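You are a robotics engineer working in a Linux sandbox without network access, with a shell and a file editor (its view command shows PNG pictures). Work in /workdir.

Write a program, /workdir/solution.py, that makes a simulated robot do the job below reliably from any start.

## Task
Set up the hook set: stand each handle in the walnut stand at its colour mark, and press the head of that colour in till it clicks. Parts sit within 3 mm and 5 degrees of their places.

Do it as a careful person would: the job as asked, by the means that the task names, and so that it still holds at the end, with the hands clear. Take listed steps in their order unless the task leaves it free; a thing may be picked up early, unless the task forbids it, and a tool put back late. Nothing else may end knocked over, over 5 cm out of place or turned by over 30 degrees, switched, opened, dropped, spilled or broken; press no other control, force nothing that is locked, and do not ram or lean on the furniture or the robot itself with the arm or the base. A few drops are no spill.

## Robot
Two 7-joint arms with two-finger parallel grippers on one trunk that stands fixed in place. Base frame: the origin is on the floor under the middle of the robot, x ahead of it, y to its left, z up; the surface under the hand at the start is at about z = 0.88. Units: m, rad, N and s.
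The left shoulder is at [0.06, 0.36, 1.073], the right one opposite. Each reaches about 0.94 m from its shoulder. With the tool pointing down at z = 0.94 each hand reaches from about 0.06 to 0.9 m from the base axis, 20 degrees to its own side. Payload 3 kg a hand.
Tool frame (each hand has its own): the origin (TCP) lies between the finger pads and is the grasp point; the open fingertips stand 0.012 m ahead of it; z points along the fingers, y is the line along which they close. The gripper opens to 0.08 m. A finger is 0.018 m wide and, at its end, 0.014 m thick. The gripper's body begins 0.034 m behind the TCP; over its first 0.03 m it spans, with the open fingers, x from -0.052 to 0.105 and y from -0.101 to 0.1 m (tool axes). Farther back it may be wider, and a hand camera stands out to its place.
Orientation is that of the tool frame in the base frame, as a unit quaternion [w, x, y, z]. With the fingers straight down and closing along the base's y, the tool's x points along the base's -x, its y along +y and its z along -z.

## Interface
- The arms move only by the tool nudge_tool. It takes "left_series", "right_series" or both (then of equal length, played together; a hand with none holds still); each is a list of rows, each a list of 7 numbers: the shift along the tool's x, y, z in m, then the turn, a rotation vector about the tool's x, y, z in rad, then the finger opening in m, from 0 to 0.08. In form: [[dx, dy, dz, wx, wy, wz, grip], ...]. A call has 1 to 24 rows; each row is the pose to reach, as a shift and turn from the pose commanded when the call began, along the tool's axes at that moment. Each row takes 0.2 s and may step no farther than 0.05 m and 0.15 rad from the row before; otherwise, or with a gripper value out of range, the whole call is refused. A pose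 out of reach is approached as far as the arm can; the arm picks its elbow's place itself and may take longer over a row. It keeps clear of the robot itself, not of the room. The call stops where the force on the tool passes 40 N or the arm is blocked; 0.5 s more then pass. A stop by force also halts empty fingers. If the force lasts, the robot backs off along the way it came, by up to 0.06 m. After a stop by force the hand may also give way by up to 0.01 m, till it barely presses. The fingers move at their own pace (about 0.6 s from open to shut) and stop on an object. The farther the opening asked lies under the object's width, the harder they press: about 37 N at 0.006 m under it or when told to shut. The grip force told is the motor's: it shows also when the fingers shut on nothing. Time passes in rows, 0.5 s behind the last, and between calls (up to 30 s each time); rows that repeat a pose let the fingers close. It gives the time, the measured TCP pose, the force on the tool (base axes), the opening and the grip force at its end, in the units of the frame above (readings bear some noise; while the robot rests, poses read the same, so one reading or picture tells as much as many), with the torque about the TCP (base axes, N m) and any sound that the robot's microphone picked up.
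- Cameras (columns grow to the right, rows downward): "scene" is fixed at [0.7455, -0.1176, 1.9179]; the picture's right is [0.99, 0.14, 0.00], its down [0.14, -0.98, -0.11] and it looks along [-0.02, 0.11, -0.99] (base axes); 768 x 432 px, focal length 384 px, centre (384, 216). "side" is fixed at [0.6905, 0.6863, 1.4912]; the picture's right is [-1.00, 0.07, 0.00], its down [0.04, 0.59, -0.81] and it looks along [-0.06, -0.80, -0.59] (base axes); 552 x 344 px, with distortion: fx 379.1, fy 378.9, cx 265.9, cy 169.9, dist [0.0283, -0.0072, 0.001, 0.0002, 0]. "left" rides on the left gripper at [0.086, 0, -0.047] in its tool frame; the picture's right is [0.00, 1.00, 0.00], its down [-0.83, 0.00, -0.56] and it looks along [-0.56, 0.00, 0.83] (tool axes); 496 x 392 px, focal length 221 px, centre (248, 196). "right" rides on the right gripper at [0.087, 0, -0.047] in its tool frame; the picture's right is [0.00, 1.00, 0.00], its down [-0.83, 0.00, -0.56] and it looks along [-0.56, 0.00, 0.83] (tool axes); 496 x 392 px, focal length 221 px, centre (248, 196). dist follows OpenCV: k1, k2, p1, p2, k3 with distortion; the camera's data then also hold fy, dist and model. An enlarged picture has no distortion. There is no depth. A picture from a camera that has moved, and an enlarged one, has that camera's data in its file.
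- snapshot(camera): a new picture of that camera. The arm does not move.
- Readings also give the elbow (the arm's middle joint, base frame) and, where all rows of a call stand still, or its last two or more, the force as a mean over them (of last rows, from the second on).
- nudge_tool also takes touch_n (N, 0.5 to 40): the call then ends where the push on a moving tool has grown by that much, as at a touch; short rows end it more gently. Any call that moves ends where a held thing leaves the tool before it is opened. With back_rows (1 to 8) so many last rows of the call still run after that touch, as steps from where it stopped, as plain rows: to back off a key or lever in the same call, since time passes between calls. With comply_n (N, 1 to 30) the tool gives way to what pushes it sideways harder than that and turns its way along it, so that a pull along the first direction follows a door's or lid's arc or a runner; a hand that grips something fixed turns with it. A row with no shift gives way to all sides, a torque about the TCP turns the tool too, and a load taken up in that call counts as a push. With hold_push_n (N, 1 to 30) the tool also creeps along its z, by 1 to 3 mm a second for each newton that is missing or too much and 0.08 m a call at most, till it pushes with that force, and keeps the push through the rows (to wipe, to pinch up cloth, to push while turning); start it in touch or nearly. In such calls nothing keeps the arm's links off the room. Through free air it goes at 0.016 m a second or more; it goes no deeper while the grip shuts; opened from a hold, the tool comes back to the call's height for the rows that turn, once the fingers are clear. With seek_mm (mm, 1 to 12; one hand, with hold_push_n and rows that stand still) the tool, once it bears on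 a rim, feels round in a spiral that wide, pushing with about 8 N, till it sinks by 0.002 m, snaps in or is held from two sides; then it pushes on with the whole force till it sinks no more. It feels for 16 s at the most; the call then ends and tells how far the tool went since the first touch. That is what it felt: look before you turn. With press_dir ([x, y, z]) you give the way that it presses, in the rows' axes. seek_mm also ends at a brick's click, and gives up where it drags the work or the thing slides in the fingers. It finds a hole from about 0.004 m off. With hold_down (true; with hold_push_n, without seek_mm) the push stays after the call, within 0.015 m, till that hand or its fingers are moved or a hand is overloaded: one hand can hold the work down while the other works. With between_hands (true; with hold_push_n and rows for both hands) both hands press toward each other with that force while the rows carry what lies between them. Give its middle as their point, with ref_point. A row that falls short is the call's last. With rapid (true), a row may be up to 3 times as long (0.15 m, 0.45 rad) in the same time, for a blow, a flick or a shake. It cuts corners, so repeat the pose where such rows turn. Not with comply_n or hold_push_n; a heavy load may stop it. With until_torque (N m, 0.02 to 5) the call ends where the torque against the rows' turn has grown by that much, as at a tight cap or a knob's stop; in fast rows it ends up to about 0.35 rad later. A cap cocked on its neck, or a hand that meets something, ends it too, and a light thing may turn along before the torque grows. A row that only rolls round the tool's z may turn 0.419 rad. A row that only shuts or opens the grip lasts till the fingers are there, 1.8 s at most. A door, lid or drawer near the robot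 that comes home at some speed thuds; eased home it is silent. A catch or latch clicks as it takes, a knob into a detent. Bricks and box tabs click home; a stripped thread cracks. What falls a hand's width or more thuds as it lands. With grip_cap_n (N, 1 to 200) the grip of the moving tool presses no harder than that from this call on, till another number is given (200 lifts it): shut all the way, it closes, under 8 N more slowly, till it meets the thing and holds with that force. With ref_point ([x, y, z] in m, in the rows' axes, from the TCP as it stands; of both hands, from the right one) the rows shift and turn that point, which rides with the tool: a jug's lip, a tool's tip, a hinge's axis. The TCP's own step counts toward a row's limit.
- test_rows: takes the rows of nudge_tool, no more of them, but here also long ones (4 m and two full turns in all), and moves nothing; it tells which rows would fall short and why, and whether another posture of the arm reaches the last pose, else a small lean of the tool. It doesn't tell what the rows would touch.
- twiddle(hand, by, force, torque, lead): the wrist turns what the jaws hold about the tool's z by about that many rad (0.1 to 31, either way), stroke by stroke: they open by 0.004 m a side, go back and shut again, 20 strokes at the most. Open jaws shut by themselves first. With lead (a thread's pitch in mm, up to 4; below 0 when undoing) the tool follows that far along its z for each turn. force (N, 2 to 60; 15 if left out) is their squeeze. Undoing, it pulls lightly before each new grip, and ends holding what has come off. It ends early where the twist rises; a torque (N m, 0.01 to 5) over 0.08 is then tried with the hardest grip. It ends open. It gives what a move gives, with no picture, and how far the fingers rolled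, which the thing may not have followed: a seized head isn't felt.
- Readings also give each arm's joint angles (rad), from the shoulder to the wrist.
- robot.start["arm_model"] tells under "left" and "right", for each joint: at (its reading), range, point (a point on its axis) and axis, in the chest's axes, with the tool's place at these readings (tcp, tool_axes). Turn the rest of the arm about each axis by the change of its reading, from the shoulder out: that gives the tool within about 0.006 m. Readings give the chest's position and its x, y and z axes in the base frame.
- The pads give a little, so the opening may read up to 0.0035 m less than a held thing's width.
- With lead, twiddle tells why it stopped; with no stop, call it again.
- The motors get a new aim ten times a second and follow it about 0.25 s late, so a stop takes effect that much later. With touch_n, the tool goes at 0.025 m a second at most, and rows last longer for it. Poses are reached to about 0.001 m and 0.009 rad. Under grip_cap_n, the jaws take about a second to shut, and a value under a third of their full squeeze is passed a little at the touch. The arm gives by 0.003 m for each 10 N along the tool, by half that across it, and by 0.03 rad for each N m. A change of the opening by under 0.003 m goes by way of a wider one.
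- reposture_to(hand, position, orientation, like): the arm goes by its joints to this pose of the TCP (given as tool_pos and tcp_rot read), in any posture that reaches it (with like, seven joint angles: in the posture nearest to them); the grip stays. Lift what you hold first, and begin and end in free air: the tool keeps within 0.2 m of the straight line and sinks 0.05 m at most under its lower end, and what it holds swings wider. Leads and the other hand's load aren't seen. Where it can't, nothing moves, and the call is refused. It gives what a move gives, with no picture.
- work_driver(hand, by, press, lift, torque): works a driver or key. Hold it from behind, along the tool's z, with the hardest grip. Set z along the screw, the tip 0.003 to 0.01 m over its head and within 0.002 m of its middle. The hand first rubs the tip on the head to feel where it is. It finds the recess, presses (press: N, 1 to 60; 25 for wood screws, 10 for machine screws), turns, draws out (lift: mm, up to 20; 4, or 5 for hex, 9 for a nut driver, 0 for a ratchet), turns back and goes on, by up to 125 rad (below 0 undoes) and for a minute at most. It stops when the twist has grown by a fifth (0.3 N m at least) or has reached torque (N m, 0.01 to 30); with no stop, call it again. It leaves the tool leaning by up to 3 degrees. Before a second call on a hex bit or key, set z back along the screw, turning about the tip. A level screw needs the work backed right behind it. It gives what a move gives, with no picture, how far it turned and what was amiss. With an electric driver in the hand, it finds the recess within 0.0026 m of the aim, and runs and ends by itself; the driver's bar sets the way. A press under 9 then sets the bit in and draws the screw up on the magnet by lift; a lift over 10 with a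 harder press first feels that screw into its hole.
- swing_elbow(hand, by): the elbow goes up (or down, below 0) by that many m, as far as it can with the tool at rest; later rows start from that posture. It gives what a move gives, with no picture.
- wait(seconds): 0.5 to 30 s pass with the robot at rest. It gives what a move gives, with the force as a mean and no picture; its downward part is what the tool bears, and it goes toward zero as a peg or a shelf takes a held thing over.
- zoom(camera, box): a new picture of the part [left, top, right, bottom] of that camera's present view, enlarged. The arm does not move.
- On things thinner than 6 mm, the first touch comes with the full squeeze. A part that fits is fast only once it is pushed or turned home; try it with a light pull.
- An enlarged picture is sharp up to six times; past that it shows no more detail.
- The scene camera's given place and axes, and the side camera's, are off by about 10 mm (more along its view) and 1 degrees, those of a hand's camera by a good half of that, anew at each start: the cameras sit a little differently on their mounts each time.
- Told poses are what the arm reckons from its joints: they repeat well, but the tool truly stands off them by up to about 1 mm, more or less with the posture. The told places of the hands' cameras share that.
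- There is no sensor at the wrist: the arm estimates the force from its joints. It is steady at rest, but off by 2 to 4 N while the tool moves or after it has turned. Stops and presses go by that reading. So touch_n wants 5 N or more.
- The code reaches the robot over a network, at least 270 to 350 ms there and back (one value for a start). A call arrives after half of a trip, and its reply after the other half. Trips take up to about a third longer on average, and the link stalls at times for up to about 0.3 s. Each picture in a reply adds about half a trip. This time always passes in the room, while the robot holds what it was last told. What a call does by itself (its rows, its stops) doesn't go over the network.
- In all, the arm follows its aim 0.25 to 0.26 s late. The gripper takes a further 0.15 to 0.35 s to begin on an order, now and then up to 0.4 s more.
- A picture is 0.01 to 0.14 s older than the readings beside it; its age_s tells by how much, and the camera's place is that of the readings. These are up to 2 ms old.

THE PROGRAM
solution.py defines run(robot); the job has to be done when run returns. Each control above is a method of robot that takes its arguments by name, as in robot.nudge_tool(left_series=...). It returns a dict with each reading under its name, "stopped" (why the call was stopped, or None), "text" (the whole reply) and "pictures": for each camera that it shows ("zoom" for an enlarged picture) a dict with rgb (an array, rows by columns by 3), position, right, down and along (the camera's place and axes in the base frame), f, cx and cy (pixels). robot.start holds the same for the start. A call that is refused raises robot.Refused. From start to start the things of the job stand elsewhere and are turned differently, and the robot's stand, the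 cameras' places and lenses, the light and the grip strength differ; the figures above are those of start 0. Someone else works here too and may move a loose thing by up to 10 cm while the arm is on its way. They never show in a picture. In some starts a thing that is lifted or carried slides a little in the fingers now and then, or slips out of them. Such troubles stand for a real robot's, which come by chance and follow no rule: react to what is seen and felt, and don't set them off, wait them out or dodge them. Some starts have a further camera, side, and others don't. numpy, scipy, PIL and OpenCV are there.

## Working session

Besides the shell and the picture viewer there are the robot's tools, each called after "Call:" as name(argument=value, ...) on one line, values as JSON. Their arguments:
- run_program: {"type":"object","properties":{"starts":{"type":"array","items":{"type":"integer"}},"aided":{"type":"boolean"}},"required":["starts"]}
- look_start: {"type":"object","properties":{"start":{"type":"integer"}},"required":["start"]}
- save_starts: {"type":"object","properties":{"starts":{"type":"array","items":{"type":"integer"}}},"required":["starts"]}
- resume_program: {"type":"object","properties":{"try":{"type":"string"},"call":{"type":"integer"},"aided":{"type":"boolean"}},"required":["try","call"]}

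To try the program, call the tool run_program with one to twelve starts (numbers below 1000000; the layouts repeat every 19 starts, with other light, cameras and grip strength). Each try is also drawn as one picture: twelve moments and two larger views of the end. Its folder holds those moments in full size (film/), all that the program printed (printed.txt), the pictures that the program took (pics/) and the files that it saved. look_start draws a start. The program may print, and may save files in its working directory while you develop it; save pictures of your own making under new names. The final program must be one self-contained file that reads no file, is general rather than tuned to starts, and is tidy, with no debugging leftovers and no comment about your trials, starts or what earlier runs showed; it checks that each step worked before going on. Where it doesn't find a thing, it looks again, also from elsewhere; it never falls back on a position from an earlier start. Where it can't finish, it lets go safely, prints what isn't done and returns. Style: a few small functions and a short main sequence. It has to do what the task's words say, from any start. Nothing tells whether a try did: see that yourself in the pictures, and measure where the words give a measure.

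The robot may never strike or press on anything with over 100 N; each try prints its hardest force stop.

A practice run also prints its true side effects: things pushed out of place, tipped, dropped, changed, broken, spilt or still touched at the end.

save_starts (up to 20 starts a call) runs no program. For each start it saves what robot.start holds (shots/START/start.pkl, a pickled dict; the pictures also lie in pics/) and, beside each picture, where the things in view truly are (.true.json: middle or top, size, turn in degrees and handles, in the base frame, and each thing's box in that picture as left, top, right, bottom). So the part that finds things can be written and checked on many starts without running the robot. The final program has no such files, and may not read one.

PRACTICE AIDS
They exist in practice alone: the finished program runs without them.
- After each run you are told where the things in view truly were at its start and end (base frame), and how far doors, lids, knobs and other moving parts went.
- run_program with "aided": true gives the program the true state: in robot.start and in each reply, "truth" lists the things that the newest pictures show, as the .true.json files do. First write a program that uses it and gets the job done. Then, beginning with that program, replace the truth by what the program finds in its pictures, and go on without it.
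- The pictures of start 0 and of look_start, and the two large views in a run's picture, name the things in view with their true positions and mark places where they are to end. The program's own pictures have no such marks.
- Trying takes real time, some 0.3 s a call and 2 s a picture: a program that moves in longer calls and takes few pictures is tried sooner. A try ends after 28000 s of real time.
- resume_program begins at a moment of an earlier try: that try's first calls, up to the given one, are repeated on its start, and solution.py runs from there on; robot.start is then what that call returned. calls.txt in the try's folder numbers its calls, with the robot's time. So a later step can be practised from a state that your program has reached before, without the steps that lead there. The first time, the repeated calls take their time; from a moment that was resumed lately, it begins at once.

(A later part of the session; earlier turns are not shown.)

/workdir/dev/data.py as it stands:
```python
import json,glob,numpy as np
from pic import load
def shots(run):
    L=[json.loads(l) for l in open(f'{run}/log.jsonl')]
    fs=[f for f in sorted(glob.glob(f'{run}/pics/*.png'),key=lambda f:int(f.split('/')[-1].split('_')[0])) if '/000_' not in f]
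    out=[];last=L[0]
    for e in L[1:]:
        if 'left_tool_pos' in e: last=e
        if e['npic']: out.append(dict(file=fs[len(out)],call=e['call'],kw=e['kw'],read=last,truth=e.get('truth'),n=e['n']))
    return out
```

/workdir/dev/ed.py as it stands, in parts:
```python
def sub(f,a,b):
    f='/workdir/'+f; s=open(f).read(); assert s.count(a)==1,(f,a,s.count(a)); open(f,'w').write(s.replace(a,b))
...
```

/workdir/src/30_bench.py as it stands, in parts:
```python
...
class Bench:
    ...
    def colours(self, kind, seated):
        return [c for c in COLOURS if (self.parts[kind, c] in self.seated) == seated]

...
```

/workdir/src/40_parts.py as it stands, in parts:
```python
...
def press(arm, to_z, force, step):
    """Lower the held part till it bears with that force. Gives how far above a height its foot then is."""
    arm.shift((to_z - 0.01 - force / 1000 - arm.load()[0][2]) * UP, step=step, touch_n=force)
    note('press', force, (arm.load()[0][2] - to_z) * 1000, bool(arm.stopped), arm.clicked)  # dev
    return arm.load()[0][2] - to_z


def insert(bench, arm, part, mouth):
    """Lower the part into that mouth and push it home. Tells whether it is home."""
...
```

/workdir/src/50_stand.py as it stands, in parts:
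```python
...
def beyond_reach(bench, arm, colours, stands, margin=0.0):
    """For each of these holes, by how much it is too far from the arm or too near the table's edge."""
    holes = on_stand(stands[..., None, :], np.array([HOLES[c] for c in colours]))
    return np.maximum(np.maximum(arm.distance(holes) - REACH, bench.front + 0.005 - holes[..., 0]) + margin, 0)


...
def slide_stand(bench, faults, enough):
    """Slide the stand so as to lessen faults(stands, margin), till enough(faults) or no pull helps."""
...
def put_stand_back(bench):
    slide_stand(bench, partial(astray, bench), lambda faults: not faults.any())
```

```bash
cd /workdir && cat src/40_parts.py src/50_stand.py src/60_job.py dev/log.py build.sh
```

```text
# ---------------------------------------------------------------- moving the parts

def locate(bench, arm, part):
    """Look over the table for a part, and note all of its kind that stand in their block."""
    for view in bench.overviews(arm):
        for other in (bench.parts[part.kind, c] for c in bench.colours(part.kind, False)):
            foot = find_upright(view, other, other.stored_z, [0.8, 0.25 * arm.side], [0.26, 0.35], bench.beside_stand)
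            if foot is not None:
                bench.seen[other] = foot
        if part in bench.seen:
            return
    raise Trouble("it is not to be seen")


def take(arm, part, foot, axes, approach):
    """Grip the top of a part that stands at that place, coming from the side of approach."""
    pos = foot + part.grip_at * UP - 0.0015 * unit(axes[:, 2] * [1, 1, 0])
    arm.opening = part.width + 0.014
    arm.go((pos + approach, axes))
    if arm.move((pos, axes), step=0.005, touch_n=10):
        arm.grip(0.0)
    note('gap', arm.gap)  # dev
    gap = arm.gap
    if not -0.003 < gap - part.width < 0.002:
        let_go(arm, part, approach)
        raise Trouble(f"no grip on the {part}: the fingers stood {gap * 1000:.0f} mm apart")
    arm.hold(foot - arm.axes[:, 1] * ((foot - arm.pos) @ arm.axes[:, 1]), UP)


def let_go(arm, part, retreat=0.03 * UP):
    arm.grip(part.width + 0.012)
    arm.held = None
    arm.shift(retreat, step=0.012)


def fetch(bench, arm, part):
    """Draw a part out of its block. Gives the place where it stood."""
    if part not in bench.seen:
        locate(bench, arm, part)
    foot = bench.seen.pop(part)
    axes, arm.opening = facing(arm.bearing(foot)), 0.034
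    bench.travel(arm, foot + (part.grip_at + 0.05) * UP, axes)
    foot = fit_upright(arm.zoom([foot, foot + part.length * UP], 0.025), part, foot)
    note('take', part, foot, DBG.get('found'))  # dev
    if foot is None:
        raise Trouble("it is not where it was seen")
    take(arm, part, foot, axes, 0.03 * UP)
    foot = arm.load()[0]
    arm.go((arm.pos + 0.03 * UP, arm.axes), step=0.012)
    return foot


def see_load(arm, part):
    """Measure how the part sits in the fingers. Tells whether it could be made out."""
    foot, axis = arm.load()
    view = arm.zoom([foot - 0.03 * axis, foot + part.length * axis], 0.018)
    pose = find_held(view, part, foot, axis, arm.pos, arm.axes[:, 1])
    note('held', part, DBG['held'][0] * 1000, DBG['held'][1], DBG['free'][2] * 1000)  # dev
    if pose is not None:
        arm.hold(*pose)
    return pose is not None


def see_mouth(bench, arm, part):
    """The middle of the part's hole or socket, or None where a handle does not show."""
    mouth, handle = bench.mouth(part), bench.parts["handle", part.colour]
    if part is handle:
        return mouth
    foot = fit_upright(arm.zoom([mouth], 0.04), handle, mouth - handle.length * UP)
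    note('socket', foot if foot is None else (foot - mouth)[:2] * 1000, DBG['found'])  # dev
    return None if foot is None else foot + handle.length * UP


def aim(bench, arm, part):
    """Carry the part upright to just short of its hole or socket. Gives the middle of that as seen from there."""
    for _ in range(4):
        mouth = bench.mouth(part)
        if arm.distance(mouth) > REACH + 0.018:
            raise Trouble("its place is out of reach")
        short = np.append(mouth[:2], bench.clear_z()) - 0.05 * level(arm.bearing(mouth))
        bench.travel(arm, *arm.standing(short))
        bench.see_stand(arm)
        see_load(arm, part)
        foot, axis = arm.load()
        if np.linalg.norm((foot - bench.mouth(part))[:2]) < 0.07 and axis @ UP > np.cos(0.05):
            mouth = see_mouth(bench, arm, part)
            if mouth is not None:
                return mouth
    raise Trouble("it does not come in line with its place")


def press(arm, to_z, force, step):
    """Lower the held part till it bears with that force. Gives how far above a height its foot then is."""
    arm.shift((to_z - 0.01 - force / 1000 - arm.load()[0][2]) * UP, step=step, touch_n=force)
    note('press', force, (arm.load()[0][2] - to_z) * 1000, bool(arm.stopped), arm.clicked)  # dev
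    return arm.load()[0][2] - to_z


def insert(bench, arm, part, mouth):
    """Lower the part into that mouth and push it home. Tells whether it is home."""
    pos, axes = arm.standing(mouth + 0.008 * UP)
    bench.travel(arm, pos + (bench.clear_z() - mouth[2] - 0.008) * UP, axes)
    arm.go(arm.in_reach(pos + 0.025 * UP, axes), step=0.02)
    arm.go((pos, axes), step=0.005, touch_n=8)
    if np.linalg.norm((arm.pos - pos)[:2]) > 0.0004:
        arm.go((pos, axes))
    note('over', (arm.load()[0] - mouth) * 1000)  # dev
    if part.kind == "handle":
        return press(arm, part.seated_z, 8, 0.004) < 0.004
    arm.clicked = False
    if press(arm, part.seated_z, 7, 0.002) < PEG - 0.002:
        press(arm, part.seated_z, 20, 0.003)
    return arm.clicked


def install(bench, part):
    arm = bench.arms[part.kind]
    fetch(bench, arm, part)
    for _ in range(4):
        if insert(bench, arm, part, aim(bench, arm, part)):
            bench.seated.add(part)
            let_go(arm, part)
            return
        arm.go((arm.pos + 0.02 * UP, arm.axes), step=0.01)
    raise Trouble("it does not go in")


# ---------------------------------------------------------------- moving the stand

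SIDE_LEAN = np.radians(55)  # of the fingers, to grip a handle below its head
FEET = CORNERS * [0.29, 0.05]
RIM = STAND_SIZE * np.vstack([np.linspace(a, b, n, endpoint=False)
                              for a, b, n in zip(CORNERS, np.roll(CORNERS, -1, 0), (16, 4, 16, 4))])


@cache
def spin_table(colour):
    """Directions of a pull at that hole, and the turn per metre at which the stand's feet then slide least."""
    angles, spins = np.radians(np.arange(0, 360, 3)), np.linspace(-8, 8, 321)
    ways = np.c_[np.cos(angles), np.sin(angles)]
    slides = ways[:, None, None] + spins[:, None, None] * (FEET - HOLES[colour])[:, ::-1] * [-1, 1]
    return angles, spins[np.linalg.norm(slides, axis=-1).sum(-1).argmin(1)]


def pulled(stands, colour, shifts):
    """Where stands slide to when the hole of that colour is pulled by small shifts."""
    spins = np.interp(np.arctan2(shifts[:, 1], shifts[:, 0]) - stands[:, 2], *spin_table(colour), period=2 * np.pi)
    turned = (stands[:, 2] + spins * np.linalg.norm(shifts, axis=1))[:, None] * UP
    middles = on_stand(stands, HOLES[colour]) - on_stand(turned, HOLES[colour])
    return np.c_[middles[:, :2] + shifts, turned[:, 2]]


def wrapped(angle):
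    return (angle + np.pi) % (2 * np.pi) - np.pi


def grip_yaw(bench, arm, colour, stands):
    """The yaw at which the arm can grip that seated handle with its palm clear of the others, else nan."""
    hooks = bench.colours("head", True)
    others, widest, reach = (bench.colours("handle", True), 1.5, 0.92) if colour in hooks else (hooks, 1.15, 0.89)
    place = on_stand(stands, HOLES[colour])
    yaw = bearing = arm.bearing(place)
    sides = {HOLES[c][0] < HOLES[colour][0] for c in others if c != colour}
    for side in sides:
        toward = stands[..., 2] + np.pi * side
        yaw = wrapped(toward + np.clip(wrapped(bearing - toward), -widest, widest))
    return np.where((arm.distance(place) < reach) & (abs(yaw - bearing) < 0.45) & (len(sides) < 2), yaw, np.nan)


def survey(bench):
    """Look at what else is on the table. Gives a grid of places and how far each is from such things."""
    places, taken = grid([0.75, 0.0], [0.35, 0.5], TABLE_Z), False
    for arm in bench.arms.values():
        arm.opening = 0.08
        bench.park(arm)
    for arm in bench.arms.values():
        taken = taken | find_clutter(arm.snapshot(), places, bench.stand)
    taken &= places[..., 0] > bench.front + 0.006
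    return places, CELL * cv2.distanceTransform((~taken).astype(np.uint8), cv2.DIST_L2, 5)


def room(bench, places, distances, stands):
    """How far stands are from touching a thing or the wall, or from losing a foot over the table's edge."""
    rims = on_stand(stands[..., None, :], RIM)
    cells = np.clip((rims - places[0, 0])[..., :2] / CELL, 0, np.array(distances.shape) - 1).astype(int)
    return np.min([distances[cells[..., 0], cells[..., 1]].min(-1),
                   bench.front + TABLE_DEPTH - rims[..., 0].max(-1), rims[..., 0].min(-1) - bench.front + 0.022], 0)


def plan_pull(bench, flaw, places, distances):
    """The first of up to three pulls that lessen flaw(stands) most, as (arm, colour, stand after it), or None."""
    # The wrist comes low for a handle that bears its head, so the arm's block has to be empty for that.
    grips = [(arm, c) for kind, arm in bench.arms.items() for c in bench.colours("handle", True)
             if c in bench.colours("head", False) or not bench.colours(kind, False)]
    ways = 0.01 * np.array([level(a)[:2] for a in np.arange(24) * np.pi / 12])
    least = np.clip(room(bench, places, distances, bench.stand) - 0.002, 0.003, 0.015)
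    # A plan is a row: the stand at its end, its effort, its first grip and the stand after its first pull.
    plans = np.r_[bench.stand, 0, -1, bench.stand][None]
    for depth in range(3):
        longer = [plans]
        for number, (arm, colour) in enumerate(grips):
            rows = plans[np.isfinite(grip_yaw(bench, arm, colour, plans[:, :3]))]
            rows, shifts = np.repeat(rows, len(ways), 0), np.tile(ways, (len(rows), 1))
            rows[:, 3] += 0.02
            effort = 0.001 if HOLES[colour][0] else 0.005  # pulled at its middle, the stand may swing either way
            for _ in range(12):
                stands = pulled(rows[:, :3], colour, shifts)
                first = rows[:, 4:] if depth else np.c_[np.full(len(rows), number), stands]
                free = np.isfinite(grip_yaw(bench, arm, colour, stands)) & (room(bench, places, distances, stands) > least)
                rows, shifts = np.c_[stands, rows[:, 3] + effort + 0.0002 * depth, first][free], shifts[free]
                longer.append(rows)
        plans = np.vstack(longer)
        plans = plans[np.argsort(flaw(plans[:, :3]) + plans[:, 3])]
        plans = plans[np.sort(np.unique((plans[:, :3] / [0.03, 0.03, 0.2]).round(), axis=0, return_index=True)[1])[:40]]
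    return (*grips[int(plans[0, 4])], plans[0, 5:]) if plans[0, 4] >= 0 else None


def pull(bench, arm, colour, goal):
    """Slide the stand toward a goal by the seated handle of that colour. Tells whether it went freely."""
    handle, stand = bench.parts["handle", colour], bench.stand
    foot, end = (on_stand(s, HOLES[colour], handle.seated_z) for s in (stand, goal))
    yaws = [grip_yaw(bench, arm, colour, s) for s in (stand, goal)]
    from_side = colour in bench.colours("head", True)
    first, last = (facing(yaw, SIDE_LEAN if from_side else LEAN) for yaw in yaws)
    approach, retreat = (-0.035 * level(yaw) if from_side else 0.03 * UP for yaw in yaws)
    arm.opening = handle.width + 0.014
    bench.travel(arm, np.append((foot - 0.04 * level(yaws[0]))[:2], HOOK_TOP + 0.05), first)
    bench.see_stand(arm)
    if apart(bench.stand, stand) > 0.01:
        return True
    foot = on_stand(bench.stand, HOLES[colour], handle.seated_z)
    take(arm, handle, foot, first, approach)
    lifted, give = arm.pos + 0.003 * UP, 0.006 * unit(end - foot)
    free = arm.move((lifted, first), (lifted + end - foot + give, last), step=0.005, touch_n=18)
    note('pull', arm.hand, colour, bench.stand, end - foot, goal, arm.stopped)  # dev
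    if free:
        arm.shift(-give - 0.002 * UP)
    let_go(arm, handle, retreat)
    arm.shift(0.11 * UP - 0.03 * level(yaws[1]))
    bench.see_stand(arm, dragged=True)
    note('pulled', bench.stand, bench.stand - goal)  # dev
    return free


def beyond_reach(bench, arm, colours, stands, margin=0.0):
    """For each of these holes, by how much it is too far from the arm or too near the table's edge."""
    holes = on_stand(stands[..., None, :], np.array([HOLES[c] for c in colours]))
    return np.maximum(np.maximum(arm.distance(holes) - REACH, bench.front + 0.005 - holes[..., 0]) + margin, 0)


def astray(bench, stands, margin=0.0):
    """By how much stands are shifted, and their ends turned, too far out of the stand's own place."""
    shift = np.linalg.norm((stands - bench.home)[..., :2], axis=-1)
    turn = abs(wrapped(stands[..., 2] - bench.home[2]))
    return np.maximum(np.stack([shift - 0.04, 0.1 * (turn - 0.35)], -1) + margin, 0)


def slide_stand(bench, faults, enough):
    """Slide the stand so as to lessen faults(stands, margin), till enough(faults) or no pull helps."""
    def flaw(stands):
        return (np.sum(3 * faults(stands, 0.015) + 0.05 * (faults(stands, 0.004) > 0), -1)
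                + 0.2 * astray(bench, stands, 0.04).sum(-1))

    jams = 0
    for _ in range(8):
        if enough(faults(bench.stand, 0.0)) or jams == 2:
            return
        plan = plan_pull(bench, flaw, *survey(bench))
        if plan is None:
            return
        jams += not pull(bench, *plan)


def put_stand_back(bench):
    slide_stand(bench, partial(astray, bench), lambda faults: not faults.any())


# ---------------------------------------------------------------- the job

def next_handle(bench, colours):
    """The farthest of these holes that is in reach, after drawing the stand nearer where none is."""
    arm = bench.arms["handle"]
    if bench.colours("handle", True):
        slide_stand(bench, partial(beyond_reach, bench, arm, colours), lambda faults: faults.min() == 0)
    return min(colours, key=lambda c: (beyond_reach(bench, arm, [c], bench.stand)[0],
                                       -arm.distance(on_stand(bench.stand, HOLES[c]))))


def next_head(bench, colours):
    """The next of these sockets from the stand's far end, brought in reach."""
    arm = bench.arms["head"]
    end = max(bench.colours("head", True) or COLOURS,
              key=lambda c: (abs(HOLES[c][0]), arm.distance(on_stand(bench.stand, HOLES[c]))))
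    colours = sorted(colours, key=lambda c: abs(HOLES[c][0] - HOLES[end][0]))
    slide_stand(bench, partial(beyond_reach, bench, arm, colours[:1] * 3 + colours), lambda faults: faults[0] == 0)
    return colours[0]


def install_all(bench, kind, choose):
    failures = Counter()
    while colours := [c for c in bench.colours(kind, False) if failures[c] < 3 and (kind == 'handle' or c in bench.colours('handle', True))]:
        colour = colours[0]
        try:
            colour = choose(bench, colours)
            install(bench, bench.parts[kind, colour])
        except Trouble as trouble:
            print(f"{colour} {kind}: {trouble}")
            failures[colour] += 1
            for arm in bench.arms.values():
                if arm.held:
                    if arm.gap > 0.002:
                        raise
                    arm.held = None
                    arm.snapshot()
                    bench.robot.snapshot(camera='scene')
                    failures[colour] += 3


def run(robot):
    bench = Bench(robot)
    try:
        get_ready(bench)
        install_all(bench, "handle", next_handle)
        install_all(bench, "head", next_head)
        put_stand_back(bench)
    except Trouble as trouble:
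        print(trouble)
    for arm in bench.arms.values():
        bench.park(arm)
    print('not done:', [str(p) for p in bench.parts.values() if p not in bench.seated])

# ---- development wrapper ----
import json as _json, time as _time, traceback as _tb
np.set_printoptions(precision=4,suppress=True,linewidth=250)
_L=[None]
def note(*a): print('#%d'%(_L[0].n if _L[0] else 0),*[round(float(x),4) if isinstance(x,(float,np.floating)) else x for x in a])
class _Logged:
    def __init__(s, robot):
        s._r=robot; s.start=robot.start; s.Refused=robot.Refused; s.n=0; s.f=open('log.jsonl','w'); s._put('start',{},robot.start); _L[0]=s
    def _put(s,name,kw,x):
        s.truth=x.get('truth')
        extra=[l for l in x.get('text','').split('\n') if l and not l.startswith(('left_','right_','chest','time'))] if name not in('start','snapshot','zoom') else []
        s.f.write(_json.dumps({'n':s.n,'call':name,'kw':kw,**{k:v for k,v in x.items() if k not in('pictures','text','arm_model')},'extra':extra,'npic':len(x.get('pictures',{}))},default=lambda o:o.tolist())+'\n'); s.f.flush()
    def __getattr__(s,name):
        def call(**kw):
            s.n+=1
            x=getattr(s._r,name)(**kw); s._put(name,kw,x); return x
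        return call
_run=run
def run(robot):
    try: _run(_Logged(robot))
    except Exception: print('CRASH',_tb.format_exc())
    finally: print('cpu',_time.process_time()); print(' \n'*1500)
import pickle as _pk
_View=View.__init__
def _vi(s,picture,white,mount):
    _View(s,picture,white,mount); s._src=(_L[0].n if _L[0] else 0,np.array(white),np.array(mount))
View.__init__=_vi
def _rec(name):
    f=globals()[name]
    def g(view,*a):
        r=f(view,*a)
        if _L[0]:
            with open('vis.pkl','ab') as o: _pk.dump(dict(fn=name,src=view._src,args=[(x.kind,x.colour) if isinstance(x,Part) else None if callable(x) else x for x in a],res=r,truth=_L[0].truth),o)
        return r
    globals()[name]=g
for _n in ('find_upright','find_held','find_socket','find_stand','find_lying'):
    if _n in globals(): _rec(_n)
#!/bin/bash
# build.sh dev|final
cd /workdir
if [ "$1" = final ]; then cat src/*.py | grep -v '# dev$' > solution.py; else cat src/*.py dev/log.py > solution.py; fi
python -c "import solution"
```

```bash
cd /workdir && python dev/inhand.py '012*' | cut -c1-220 | tail -40; python - <<'E'
import json
for l in open('runs/012_start7/log.jsonl'):
    d=json.loads(l)
    if 228<=d['n']<=233:
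        print(d['n'],d['call'],{k:v for k,v in d.items() if k.startswith('right_') and 'joint' not in k and 'elbow' not in k},d.get('stopped'),d['extra'])
        print([ (t.get('name'),t.get('middle') or t.get('top')) for t in (d.get('truth') or []) if 'green' in str(t.get('name'))])
E
```

```text
/012_start7 231 STOP stopped in row 5 (right hand): the held thing left the tool; the commanded pose is now the measured one
228 nudge_tool {'right_tool_pos': [0.7067, -0.1737, 0.9959], 'right_tcp_rot': [-0.036, 0.956, 0.134, 0.257], 'right_wrist_force': [0.5, -0.5, 0.8], 'right_mean force': [0.4, -0.33, 0.67], 'right_wrist_torque': [-0.18, -0.01, 0.22], 'right_finger_gap': 0.0214, 'right_gripper_force': 0.2} None ["right joints allow a turn about the tool's z of: [5.934, -1.222]"]
[]
229 nudge_tool {'right_tool_pos': [0.7062, -0.1727, 0.966], 'right_tcp_rot': [-0.036, 0.956, 0.134, 0.257], 'right_wrist_force': [2.0, 1.9, -1.0], 'right_mean force': [2.01, 1.69, -0.89], 'right_wrist_torque': [-0.04, 0.07, -0.09], 'right_finger_gap': 0.0214, 'right_gripper_force': 0.1} None ["right joints allow a turn about the tool's z of: [5.934, -1.222]"]
[]
230 nudge_tool {'right_tool_pos': [0.7062, -0.1727, 0.966], 'right_tcp_rot': [-0.036, 0.956, 0.134, 0.257], 'right_wrist_force': [2.3, 2.0, -0.7], 'right_mean force': [2.18, 1.87, -0.83], 'right_wrist_torque': [-0.04, 0.11, -0.11], 'right_finger_gap': 0.0062, 'right_gripper_force': 20.9} None ["right joints allow a turn about the tool's z of: [5.934, -1.222]"]
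[]
231 nudge_tool {'right_tool_pos': [0.7063, -0.1728, 0.996], 'right_tcp_rot': [-0.036, 0.956, 0.134, 0.257], 'right_wrist_force': [-1.2, 2.0, -0.3], 'right_mean force': [-1.33, 2.25, -0.25], 'right_wrist_torque': [-0.02, -0.15, -0.31], 'right_finger_gap': 0.0, 'right_gripper_force': 14.9} stopped in row 5 (right hand): the held thing left the tool; the commanded pose is now the measured one ["right joints allow a turn about the tool's z of: [5.934, -1.222]", 'stopped in row 5 (right hand): the held thing left the tool; the commanded pose is now the measured one']
[]
232 snapshot {} None []
[]
233 snapshot {} None []
[]
```

```bash
cd /workdir && grep -h pull runs/012_start*/printed.txt | cut -c1-200; cat dev/see.py dev/inhand.py dev/ed.py
```

```text
#61 pull left red [ 0.8779 -0.026  -1.5908] [-0.1039  0.0603  0.    ] [ 0.82    0.0365 -1.2426] None
#66 pulled [ 0.8239  0.0357 -1.2273] [ 0.0039 -0.0008  0.0153]
#137 pull right blue [ 0.8227  0.0358 -1.2323] [-0.0757 -0.0205  0.    ] [ 0.7628  0.023  -1.6147] None
#142 pulled [ 0.7703  0.0222 -1.5627] [ 0.0075 -0.0008  0.0521]
#183 pull left red [ 0.7723  0.0221 -1.56  ] [-0.0308 -0.0074  0.    ] [ 0.7556  0.0142 -1.4541] None
#188 pulled [ 0.7556  0.0165 -1.4442] [0.     0.0023 0.0099]
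#323 pull right pink [ 0.7535  0.0169 -1.4476] [ 0.07   -0.0006  0.    ] [ 0.7938  0.0054 -1.2087] None
#328 pulled [ 0.7933  0.0072 -1.2022] [-0.0005  0.0018  0.0065]
#338 pull left red [ 0.7955  0.0072 -1.1986] [ 0.1141 -0.0309  0.    ] [ 0.8578 -0.0273 -1.5927] None
#343 pulled [ 0.8584 -0.0249 -1.5889] [0.0006 0.0024 0.0038]
#83 pull left purple [0.9053 0.0169 1.7338] [-0.0301  0.0519  0.    ] [0.8783 0.0698 1.7695] None
#88 pulled [0.8788 0.067  1.7522] [ 0.0005 -0.0028 -0.0174]
#130 pull left purple [0.8788 0.0672 1.7518] [-0.0003  0.12    0.    ] [0.8696 0.1846 1.6472] None
#135 pulled [0.8695 0.1836 1.6406] [-0.0002 -0.001  -0.0066]
#201 pull left orange [0.8699 0.1845 1.6414] [-0.0002 -0.1203  0.    ] [0.8673 0.0644 1.6687] None
#206 pulled [0.8674 0.0668 1.6688] [0.0002 0.0024 0.    ]
#216 pull right red [0.8684 0.0676 1.6698] [ 0.03   -0.1167  0.    ] [ 0.8864 -0.0496  1.7598] None
#221 pulled [ 0.8862 -0.0461  1.7599] [-0.0002  0.0035  0.0002]
#230 pull left purple [ 0.8849 -0.0475  1.757 ] [-0.0273 -0.027   0.    ] [ 0.8689 -0.0695  1.895 ] None
#235 pulled [ 0.8674 -0.0682  1.893 ] [-0.0015  0.0013 -0.002 ]
#372 pull left pink [ 0.8671 -0.0682  1.892 ] [0.0719 0.0718 0.    ] [ 0.9008 -0.0072  1.592 ] None
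#377 pulled [ 0.8983 -0.0111  1.576 ] [-0.0025 -0.0039 -0.016 ]
#155 pull left blue [0.8396 0.0632 1.4213] [-0.078  -0.0453  0.    ] [0.7752 0.0224 1.7319] None
#160 pulled [0.774  0.0216 1.6828] [-0.0012 -0.0008 -0.0491]
#297 pull left pink [0.7739 0.0214 1.6836] [0.0787 0.0458 0.    ] [0.8154 0.0643 1.4014] None
#302 pulled [0.815  0.0612 1.3933] [-0.0004 -0.0031 -0.0081]
"""see.py run cols width n n n  -> /tmp/a.png montage of pictures by wrapper call number"""
import sys; sys.path.insert(0,'/workdir/dev')
from data import *; from mont import mont
run=glob.glob(f'/workdir/runs/{sys.argv[1]}')[0]; S={e['n']:e['file'] for e in shots(run)}
mont([S[int(n)] for n in sys.argv[4:]],'/tmp/a.png',int(sys.argv[2]),int(sys.argv[3]))
"""true in-hand pose over time"""
import sys,json,glob,numpy as np; sys.path.insert(0,'/workdir/dev')
from base import pose
np.set_printoptions(precision=1,suppress=True,linewidth=200)
for pat in sys.argv[1:]:
  for run in sorted(glob.glob('/workdir/runs/'+pat)):
    L=[json.loads(l) for l in open(run+'/log.jsonl')]; last=L[0]; prev={}
    for e in L:
        if 'left_tool_pos' in e: last=e
        if e.get('stopped') and 'as much as was asked' not in e['stopped']: print(run[-11:],e['n'],'STOP',e['stopped'][:200])
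        for x in e.get('extra',[]):
            if 'heard' in x and 'snap' not in x: print(run[-11:],e['n'],x[:100])
        if not e['npic'] or not e.get('truth'): continue
        for h in ('left','right'):
            if 0.002<last[h+'_finger_gap']<0.0155 and last[h+'_gripper_force']>10:
                p,R=pose(last,h); t=min([t for t in e['truth'] if t['name'].startswith('hook')],key=lambda t:np.linalg.norm(t['centre']-p))
                f=np.cross([0,0,1],R[:,1]); d=np.array(t['centre'])-p; d=np.array([d@f,d@R[:,1],d[2]])*1000-[1.5,0,-38 if 'handle' in t['name'] else -32.5]
                if (abs(d).max()>2.5 or t['tilt']>2) and np.abs(d-prev.get(h,0)).max()>1.2: print(run[-11:],e['n'],h,t['name'],d,'tilt',t['tilt'],'lean %.1f'%np.degrees(np.arccos(-R[2,2])),last[h+'_finger_gap'],last[h+'_gripper_force'])
                prev[h]=d
def sub(f,a,b):
    f='/workdir/'+f; s=open(f).read(); assert s.count(a)==1,(f,a,s.count(a)); open(f,'w').write(s.replace(a,b))
def func(f,name,new):
    """replace a top-level def/class"""
    import re
    f='/workdir/'+f; s=open(f).read(); m=re.search(r'^(def|class) '+name+r'\b.*?(?=^\S|\Z)',s,re.S|re.M); assert m,name
    tail='\n\n\n' if m.end()<len(s) else '\n'
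    open(f,'w').write(s[:m.start()]+(new.strip('\n')+tail if new.strip() else '')+s[m.end():])
```

```bash
cd /workdir && python dev/see.py '012_start7' 2 700 232 233 && python - <<'E'
import json
for l in open('runs/012_start7/log.jsonl'):
    d=json.loads(l)
    if d['n'] in (227,232,233):
        for t in d['truth'] or []:
            if 'hook' in t['name'] and ('4' in t['name'] or 'green' in t['name'] or '3' in t['name']): print(d['n'],t)
E
```

```text
(no output)
```

View /tmp/a.png

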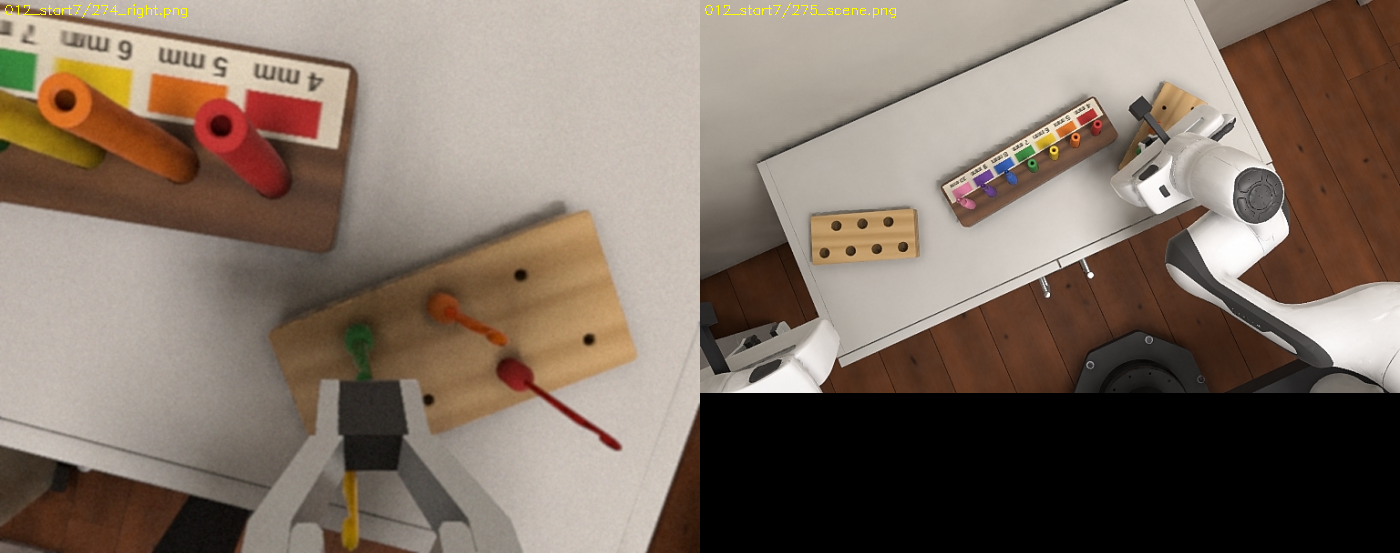

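```bash
cd /workdir && cat dev/t_plan.py && cd dev && time python t_plan.py 2>&1 | cut -c1-220
```

```text
import sys,time,pickle; sys.path.insert(0,'/workdir/dev'); sys.path.insert(0,'/workdir')
import solution as S, numpy as np, cv2
from solution import *
from lay import layout
class Rb: pass
def block(T):
    P=np.array([t['centre'][:2] for t in T],np.float32); (c,wh,a)=cv2.minAreaRect(P*1000)
    a=np.radians(a+(0 if wh[0]>wh[1] else 90)); return np.array([c[0]/1000,c[1]/1000,a])
def sim(i,seed):
    rng=np.random.default_rng(seed*100+i)
    r=Rb(); r.start=pickle.load(open(f'/workdir/shots/{i}/start.pkl','rb')); b=Bench(r)
    s,ha,he=layout(i); b.stand=np.array([*s['centre'][:2],np.radians(s['yaw'])])
    p=r.start['pictures']['scene']; v=View(p,white_of(p['rgb']),np.zeros(6)); st=find_stand(v)
    b.front=FR[i] if i in FR else find_front(v)+(0 if st is None else b.stand[0]-st[0])
    places=grid([.75,0],[.35,.5],TABLE_Z); m=np.ones(places.shape[:2],np.uint8)
    for B in (block(ha),block(he)): cv2.fillConvexPoly(m,((on_stand(B,CORNERS*[.19,.09])-places[0,0])[:,1::-1]/CELL).round().astype(np.int32),0)
    D=CELL*cv2.distanceTransform(m,cv2.DIST_L2,5)
    if seed:
        for _ in range(200):
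            c=b.stand+np.r_[rng.uniform(.04,.1)*level(rng.uniform(0,7))[:2],rng.uniform(-.3,.3)]
            if room(b,places,D,c)>.01 and on_stand(c,RIM)[:,0].min()>b.front: b.stand=c;break
    b.home=b.stand.copy(); log=[]; mr=[room(b,places,D,b.stand)]
    S.survey=lambda b:(places,D)
    def pull(b,arm,c,goal):
        d=np.linalg.norm(on_stand(goal,HOLES[c])-on_stand(b.stand,HOLES[c]))
        log.append('[%s%d %d]'%(arm.hand[0].upper(),list(COLOURS).index(c),round(d*100))); b.stand=goal+rng.normal(0,[.003,.003,.01+(1.2 if c=='green' else .3)*d]); mr.append(room(b,places,D,b.stand)); return True
    S.pull=pull
    for kind,ch in (('handle',next_handle),('head',next_head)):
        while cs:=b.colours(kind,False):
            c=ch(b,cs); e=beyond_reach(b,b.arms[kind],[c],b.stand)[0]; log.append(str(list(COLOURS).index(c))+('(%s%d)'%('!!' if e>.025 else '',e*1000) if e else '')); b.seated.add(b.parts[kind,c])
        log.append('|')
    put_stand_back(b)
    print(i,seed,'front %.3f'%b.front,b.home.round(2),''.join(log),'off %.3f %.0f'%(np.linalg.norm((b.stand-b.home)[:2]),np.degrees(wrapped(b.stand[2]-b.home[2]))),'room %.3f %.3f'%(mr[0],min(mr)),flush=True)
FR={}
if __name__=='__main__':
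  for seed in eval(sys.argv[1]):
    for i in (eval(sys.argv[2]) if len(sys.argv)>2 else range(19)): sim(i,seed)
Traceback (most recent call last):
  File "/workdir/dev/t_plan.py", line 36, in <module>
    for seed in eval(sys.argv[1]):
                     ~~~~~~~~^^^
IndexError: list index out of range
real	0m0.512s
user	0m0.659s
sys	0m0.040s
```

```bash
cd /workdir/dev && nproc && time python t_plan.py '[0]' 2>&1 | cut -c1-220
```

```text
2
0 0 front 0.570 [ 0.79 -0.06 -1.08] 3210[R2 12]654|6543210|[R0 11] off 0.014 4 room 0.020 0.020
1 0 front 0.619 [ 0.86 -0.06  0.  ] 210[L2 12]43[L2 12][R4 7]65|[R1 10]6543210|[L6 5][L6 3][L0 9][L0 6] off 0.031 31 room 0.014 0.014
2 0 front 0.577 [ 0.8  -0.02  2.9 ] 3456[R4 11]12[R6 3]0|0123456|[L6 12] off 0.038 -3 room 0.030 0.010
3 0 front 0.569 [ 0.84  0.06 -1.34] 43210[R4 6]65|[L2 6]0123456|[R6 7][L0 7] off 0.014 -2 room 0.042 0.018
4 0 front 0.569 [0.82 0.05 0.82] 6543210|[R2 12]6543210|[R0 11] off 0.021 12 room 0.027 0.020
5 0 front 0.570 [0.8  0.05 2.46] 23456[L5 7]01|0123456|[R6 6] off 0.011 -1 room 0.033 0.033
6 0 front 0.565 [0.9  0.02 1.75] 56[L5 12]1234[L1 5]0|[R1 12][R2 11]6543210|[L6 4][R0 10] off 0.006 3 room 0.008 0.007
7 0 front 0.567 [0.84 0.06 1.43] 0123456|[L4 9]6543210|[L6 9] off 0.024 -4 room 0.039 0.017
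8 0 front 0.604 [0.78 0.08 3.  ] 123456[L2 6]0|[L1 12][L2 3]0123456|[R6 11][L6 8] off 0.024 -35 room 0.034 0.013
9 0 front 0.624 [ 0.81  0.09 -0.93] 43210[L4 6]65|[R2 4]0123456|[R6 4] off 0.023 4 room 0.056 0.028
10 0 front 0.575 [ 0.88 -0.02 -1.59] 0[L0 12]4321[L4 7]65|[L0 3]0123456|[R6 11][L0 10] off 0.014 4 room 0.034 0.020
11 0 front 0.571 [ 0.78  0.05 -2.86] 123456[L2 4]0|[R1 10]0123456|[L6 8] off 0.026 -37 room 0.041 0.013
12 0 front 0.573 [0.78 0.03 0.16] 543210[L1 4]6|[L0 4][L5 12]6543210|[L0 8] off 0.027 -49 room 0.045 0.017
13 0 front 0.583 [0.8  0.08 0.84] 6543210|[L2 11][L4 12]6543210|[L6 12][R0 12] off 0.011 14 room 0.021 0.021
14 0 front 0.576 [ 0.76 -0.02 -0.7 ] 43210[L0 9]65|6543210|[L0 8] off 0.013 -3 room 0.051 0.013
15 0 front 0.569 [ 0.79 -0.06 -2.98] 3456[R3 5]2[L6 8]1[L1 2]0|0123456|[L6 5] off 0.027 29 room 0.031 0.013
16 0 front 0.595 [ 0.87  0.03 -1.48] 210[L2 10]43[R4 8]65|0123456|[R6 8][L0 12] off 0.027 6 room 0.045 0.017
17 0 front 0.573 [ 0.8   0.04 -2.58] 123456[L2 4]0|[R6 10]0123456|[L6 11] off 0.022 6 room 0.031 0.014
18 0 front 0.564 [0.8  0.03 2.06] 123456[L4 5]0|6543210|[L6 4] off 0.016 1 room 0.043 0.024
real	0m28.699s
user	0m28.411s
sys	0m0.540s
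```

```bash
cd /workdir && python - <<'E'
import sys; sys.path.insert(0,'dev')
from ed import *
sub('src/60_job.py','''    slide_stand(bench, partial(beyond_reach, bench, arm, colours[:1] * 3''','''    if not beyond_reach(bench, arm, colours, bench.home, 0.02).any():
        put_stand_back(bench)
    slide_stand(bench, partial(beyond_reach, bench, arm, colours[:1] * 3''')
E
./build.sh dev; cd dev; python t_plan.py '[0]' 2>&1 | cut -c1-220
```

```text
0 0 front 0.570 [ 0.79 -0.06 -1.08] 3210[R2 12]654|[L2 12]6543210| off 0.002 3 room 0.020 0.020
1 0 front 0.619 [ 0.86 -0.06  0.  ] 210[L2 12]43[L2 12][R4 7]65|[R1 10]6543[L6 5][L0 11][R2 9][R0 8][L1 11][L2 8]210| off 0.027 13 room 0.014 0.014
2 0 front 0.577 [ 0.8  -0.02  2.9 ] 3456[R4 11]12[R6 3]0|01[R4 12]23456| off 0.017 -6 room 0.030 0.010
3 0 front 0.569 [ 0.84  0.06 -1.34] 43210[R4 6]65|[L2 6]0123456|[R6 7][L0 7] off 0.014 -2 room 0.042 0.018
4 0 front 0.569 [0.82 0.05 0.82] 6543210|[R2 12]6543[R2 12]210| off 0.004 6 room 0.027 0.020
5 0 front 0.570 [0.8  0.05 2.46] 23456[L5 7]01|01[L4 7]23456| off 0.001 1 room 0.033 0.033
6 0 front 0.565 [0.9  0.02 1.75] 56[L5 12]1234[L1 5]0|[R1 12][R2 11]6543210|[L6 4][R0 10] off 0.006 3 room 0.008 0.007
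7 0 front 0.567 [0.84 0.06 1.43] 0123456|[L4 9]6543[L6 9]210| off 0.024 -4 room 0.039 0.017
8 0 front 0.604 [0.78 0.08 3.  ] 123456[L2 6]0|[L1 12][L2 3]012[L3 7]3456| off 0.030 -17 room 0.034 0.013
9 0 front 0.624 [ 0.81  0.09 -0.93] 43210[L4 6]65|[R2 4]0123456|[R6 4] off 0.023 4 room 0.056 0.028
10 0 front 0.575 [ 0.88 -0.02 -1.59] 0[L0 12]4321[L4 7]65|[L0 3]0123456|[R6 11][L0 10] off 0.014 4 room 0.034 0.020
11 0 front 0.571 [ 0.78  0.05 -2.86] 123456[L2 4]0|[R1 10]012[L3 7]3456| off 0.022 -12 room 0.041 0.013
12 0 front 0.573 [0.78 0.03 0.16] 543210[L1 4]6|[L0 4][L5 12]654[R3 8][L1 6]3210| off 0.022 -12 room 0.045 0.017
13 0 front 0.583 [0.8  0.08 0.84] 6543210|[L2 11][L4 12]6543[L6 6][L6 10][R2 8]210| off 0.008 11 room 0.021 0.019
14 0 front 0.576 [ 0.76 -0.02 -0.7 ] 43210[L0 9]65|[R0 8]6543210| off 0.013 -3 room 0.051 0.013
15 0 front 0.569 [ 0.79 -0.06 -2.98] 3456[R3 5]2[L6 8]1[L1 2]0|01[R2 8]23456| off 0.020 10 room 0.031 0.013
16 0 front 0.595 [ 0.87  0.03 -1.48] 210[L2 10]43[R4 8]65|0123456|[R6 8][L0 12] off 0.027 6 room 0.045 0.017
17 0 front 0.573 [ 0.8   0.04 -2.58] 123456[L2 4]0|[R6 10]012[R6 11]3456| off 0.022 6 room 0.031 0.014
18 0 front 0.564 [0.8  0.03 2.06] 123456[L4 5]0|[R5 4]6543210| off 0.016 1 room 0.043 0.024
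```

```bash
cd /workdir && python - <<'E'
import sys; sys.path.insert(0,'dev')
from ed import *
sub('src/60_job.py','''                    failures[colour] += 3
''','')
sub('src/40_parts.py','return press(arm, part.seated_z, 8, 0.004) < 0.004','return abs(press(arm, part.seated_z, 8, 0.004)) < 0.005')
E
./build.sh dev
```

```text
(no output)
```

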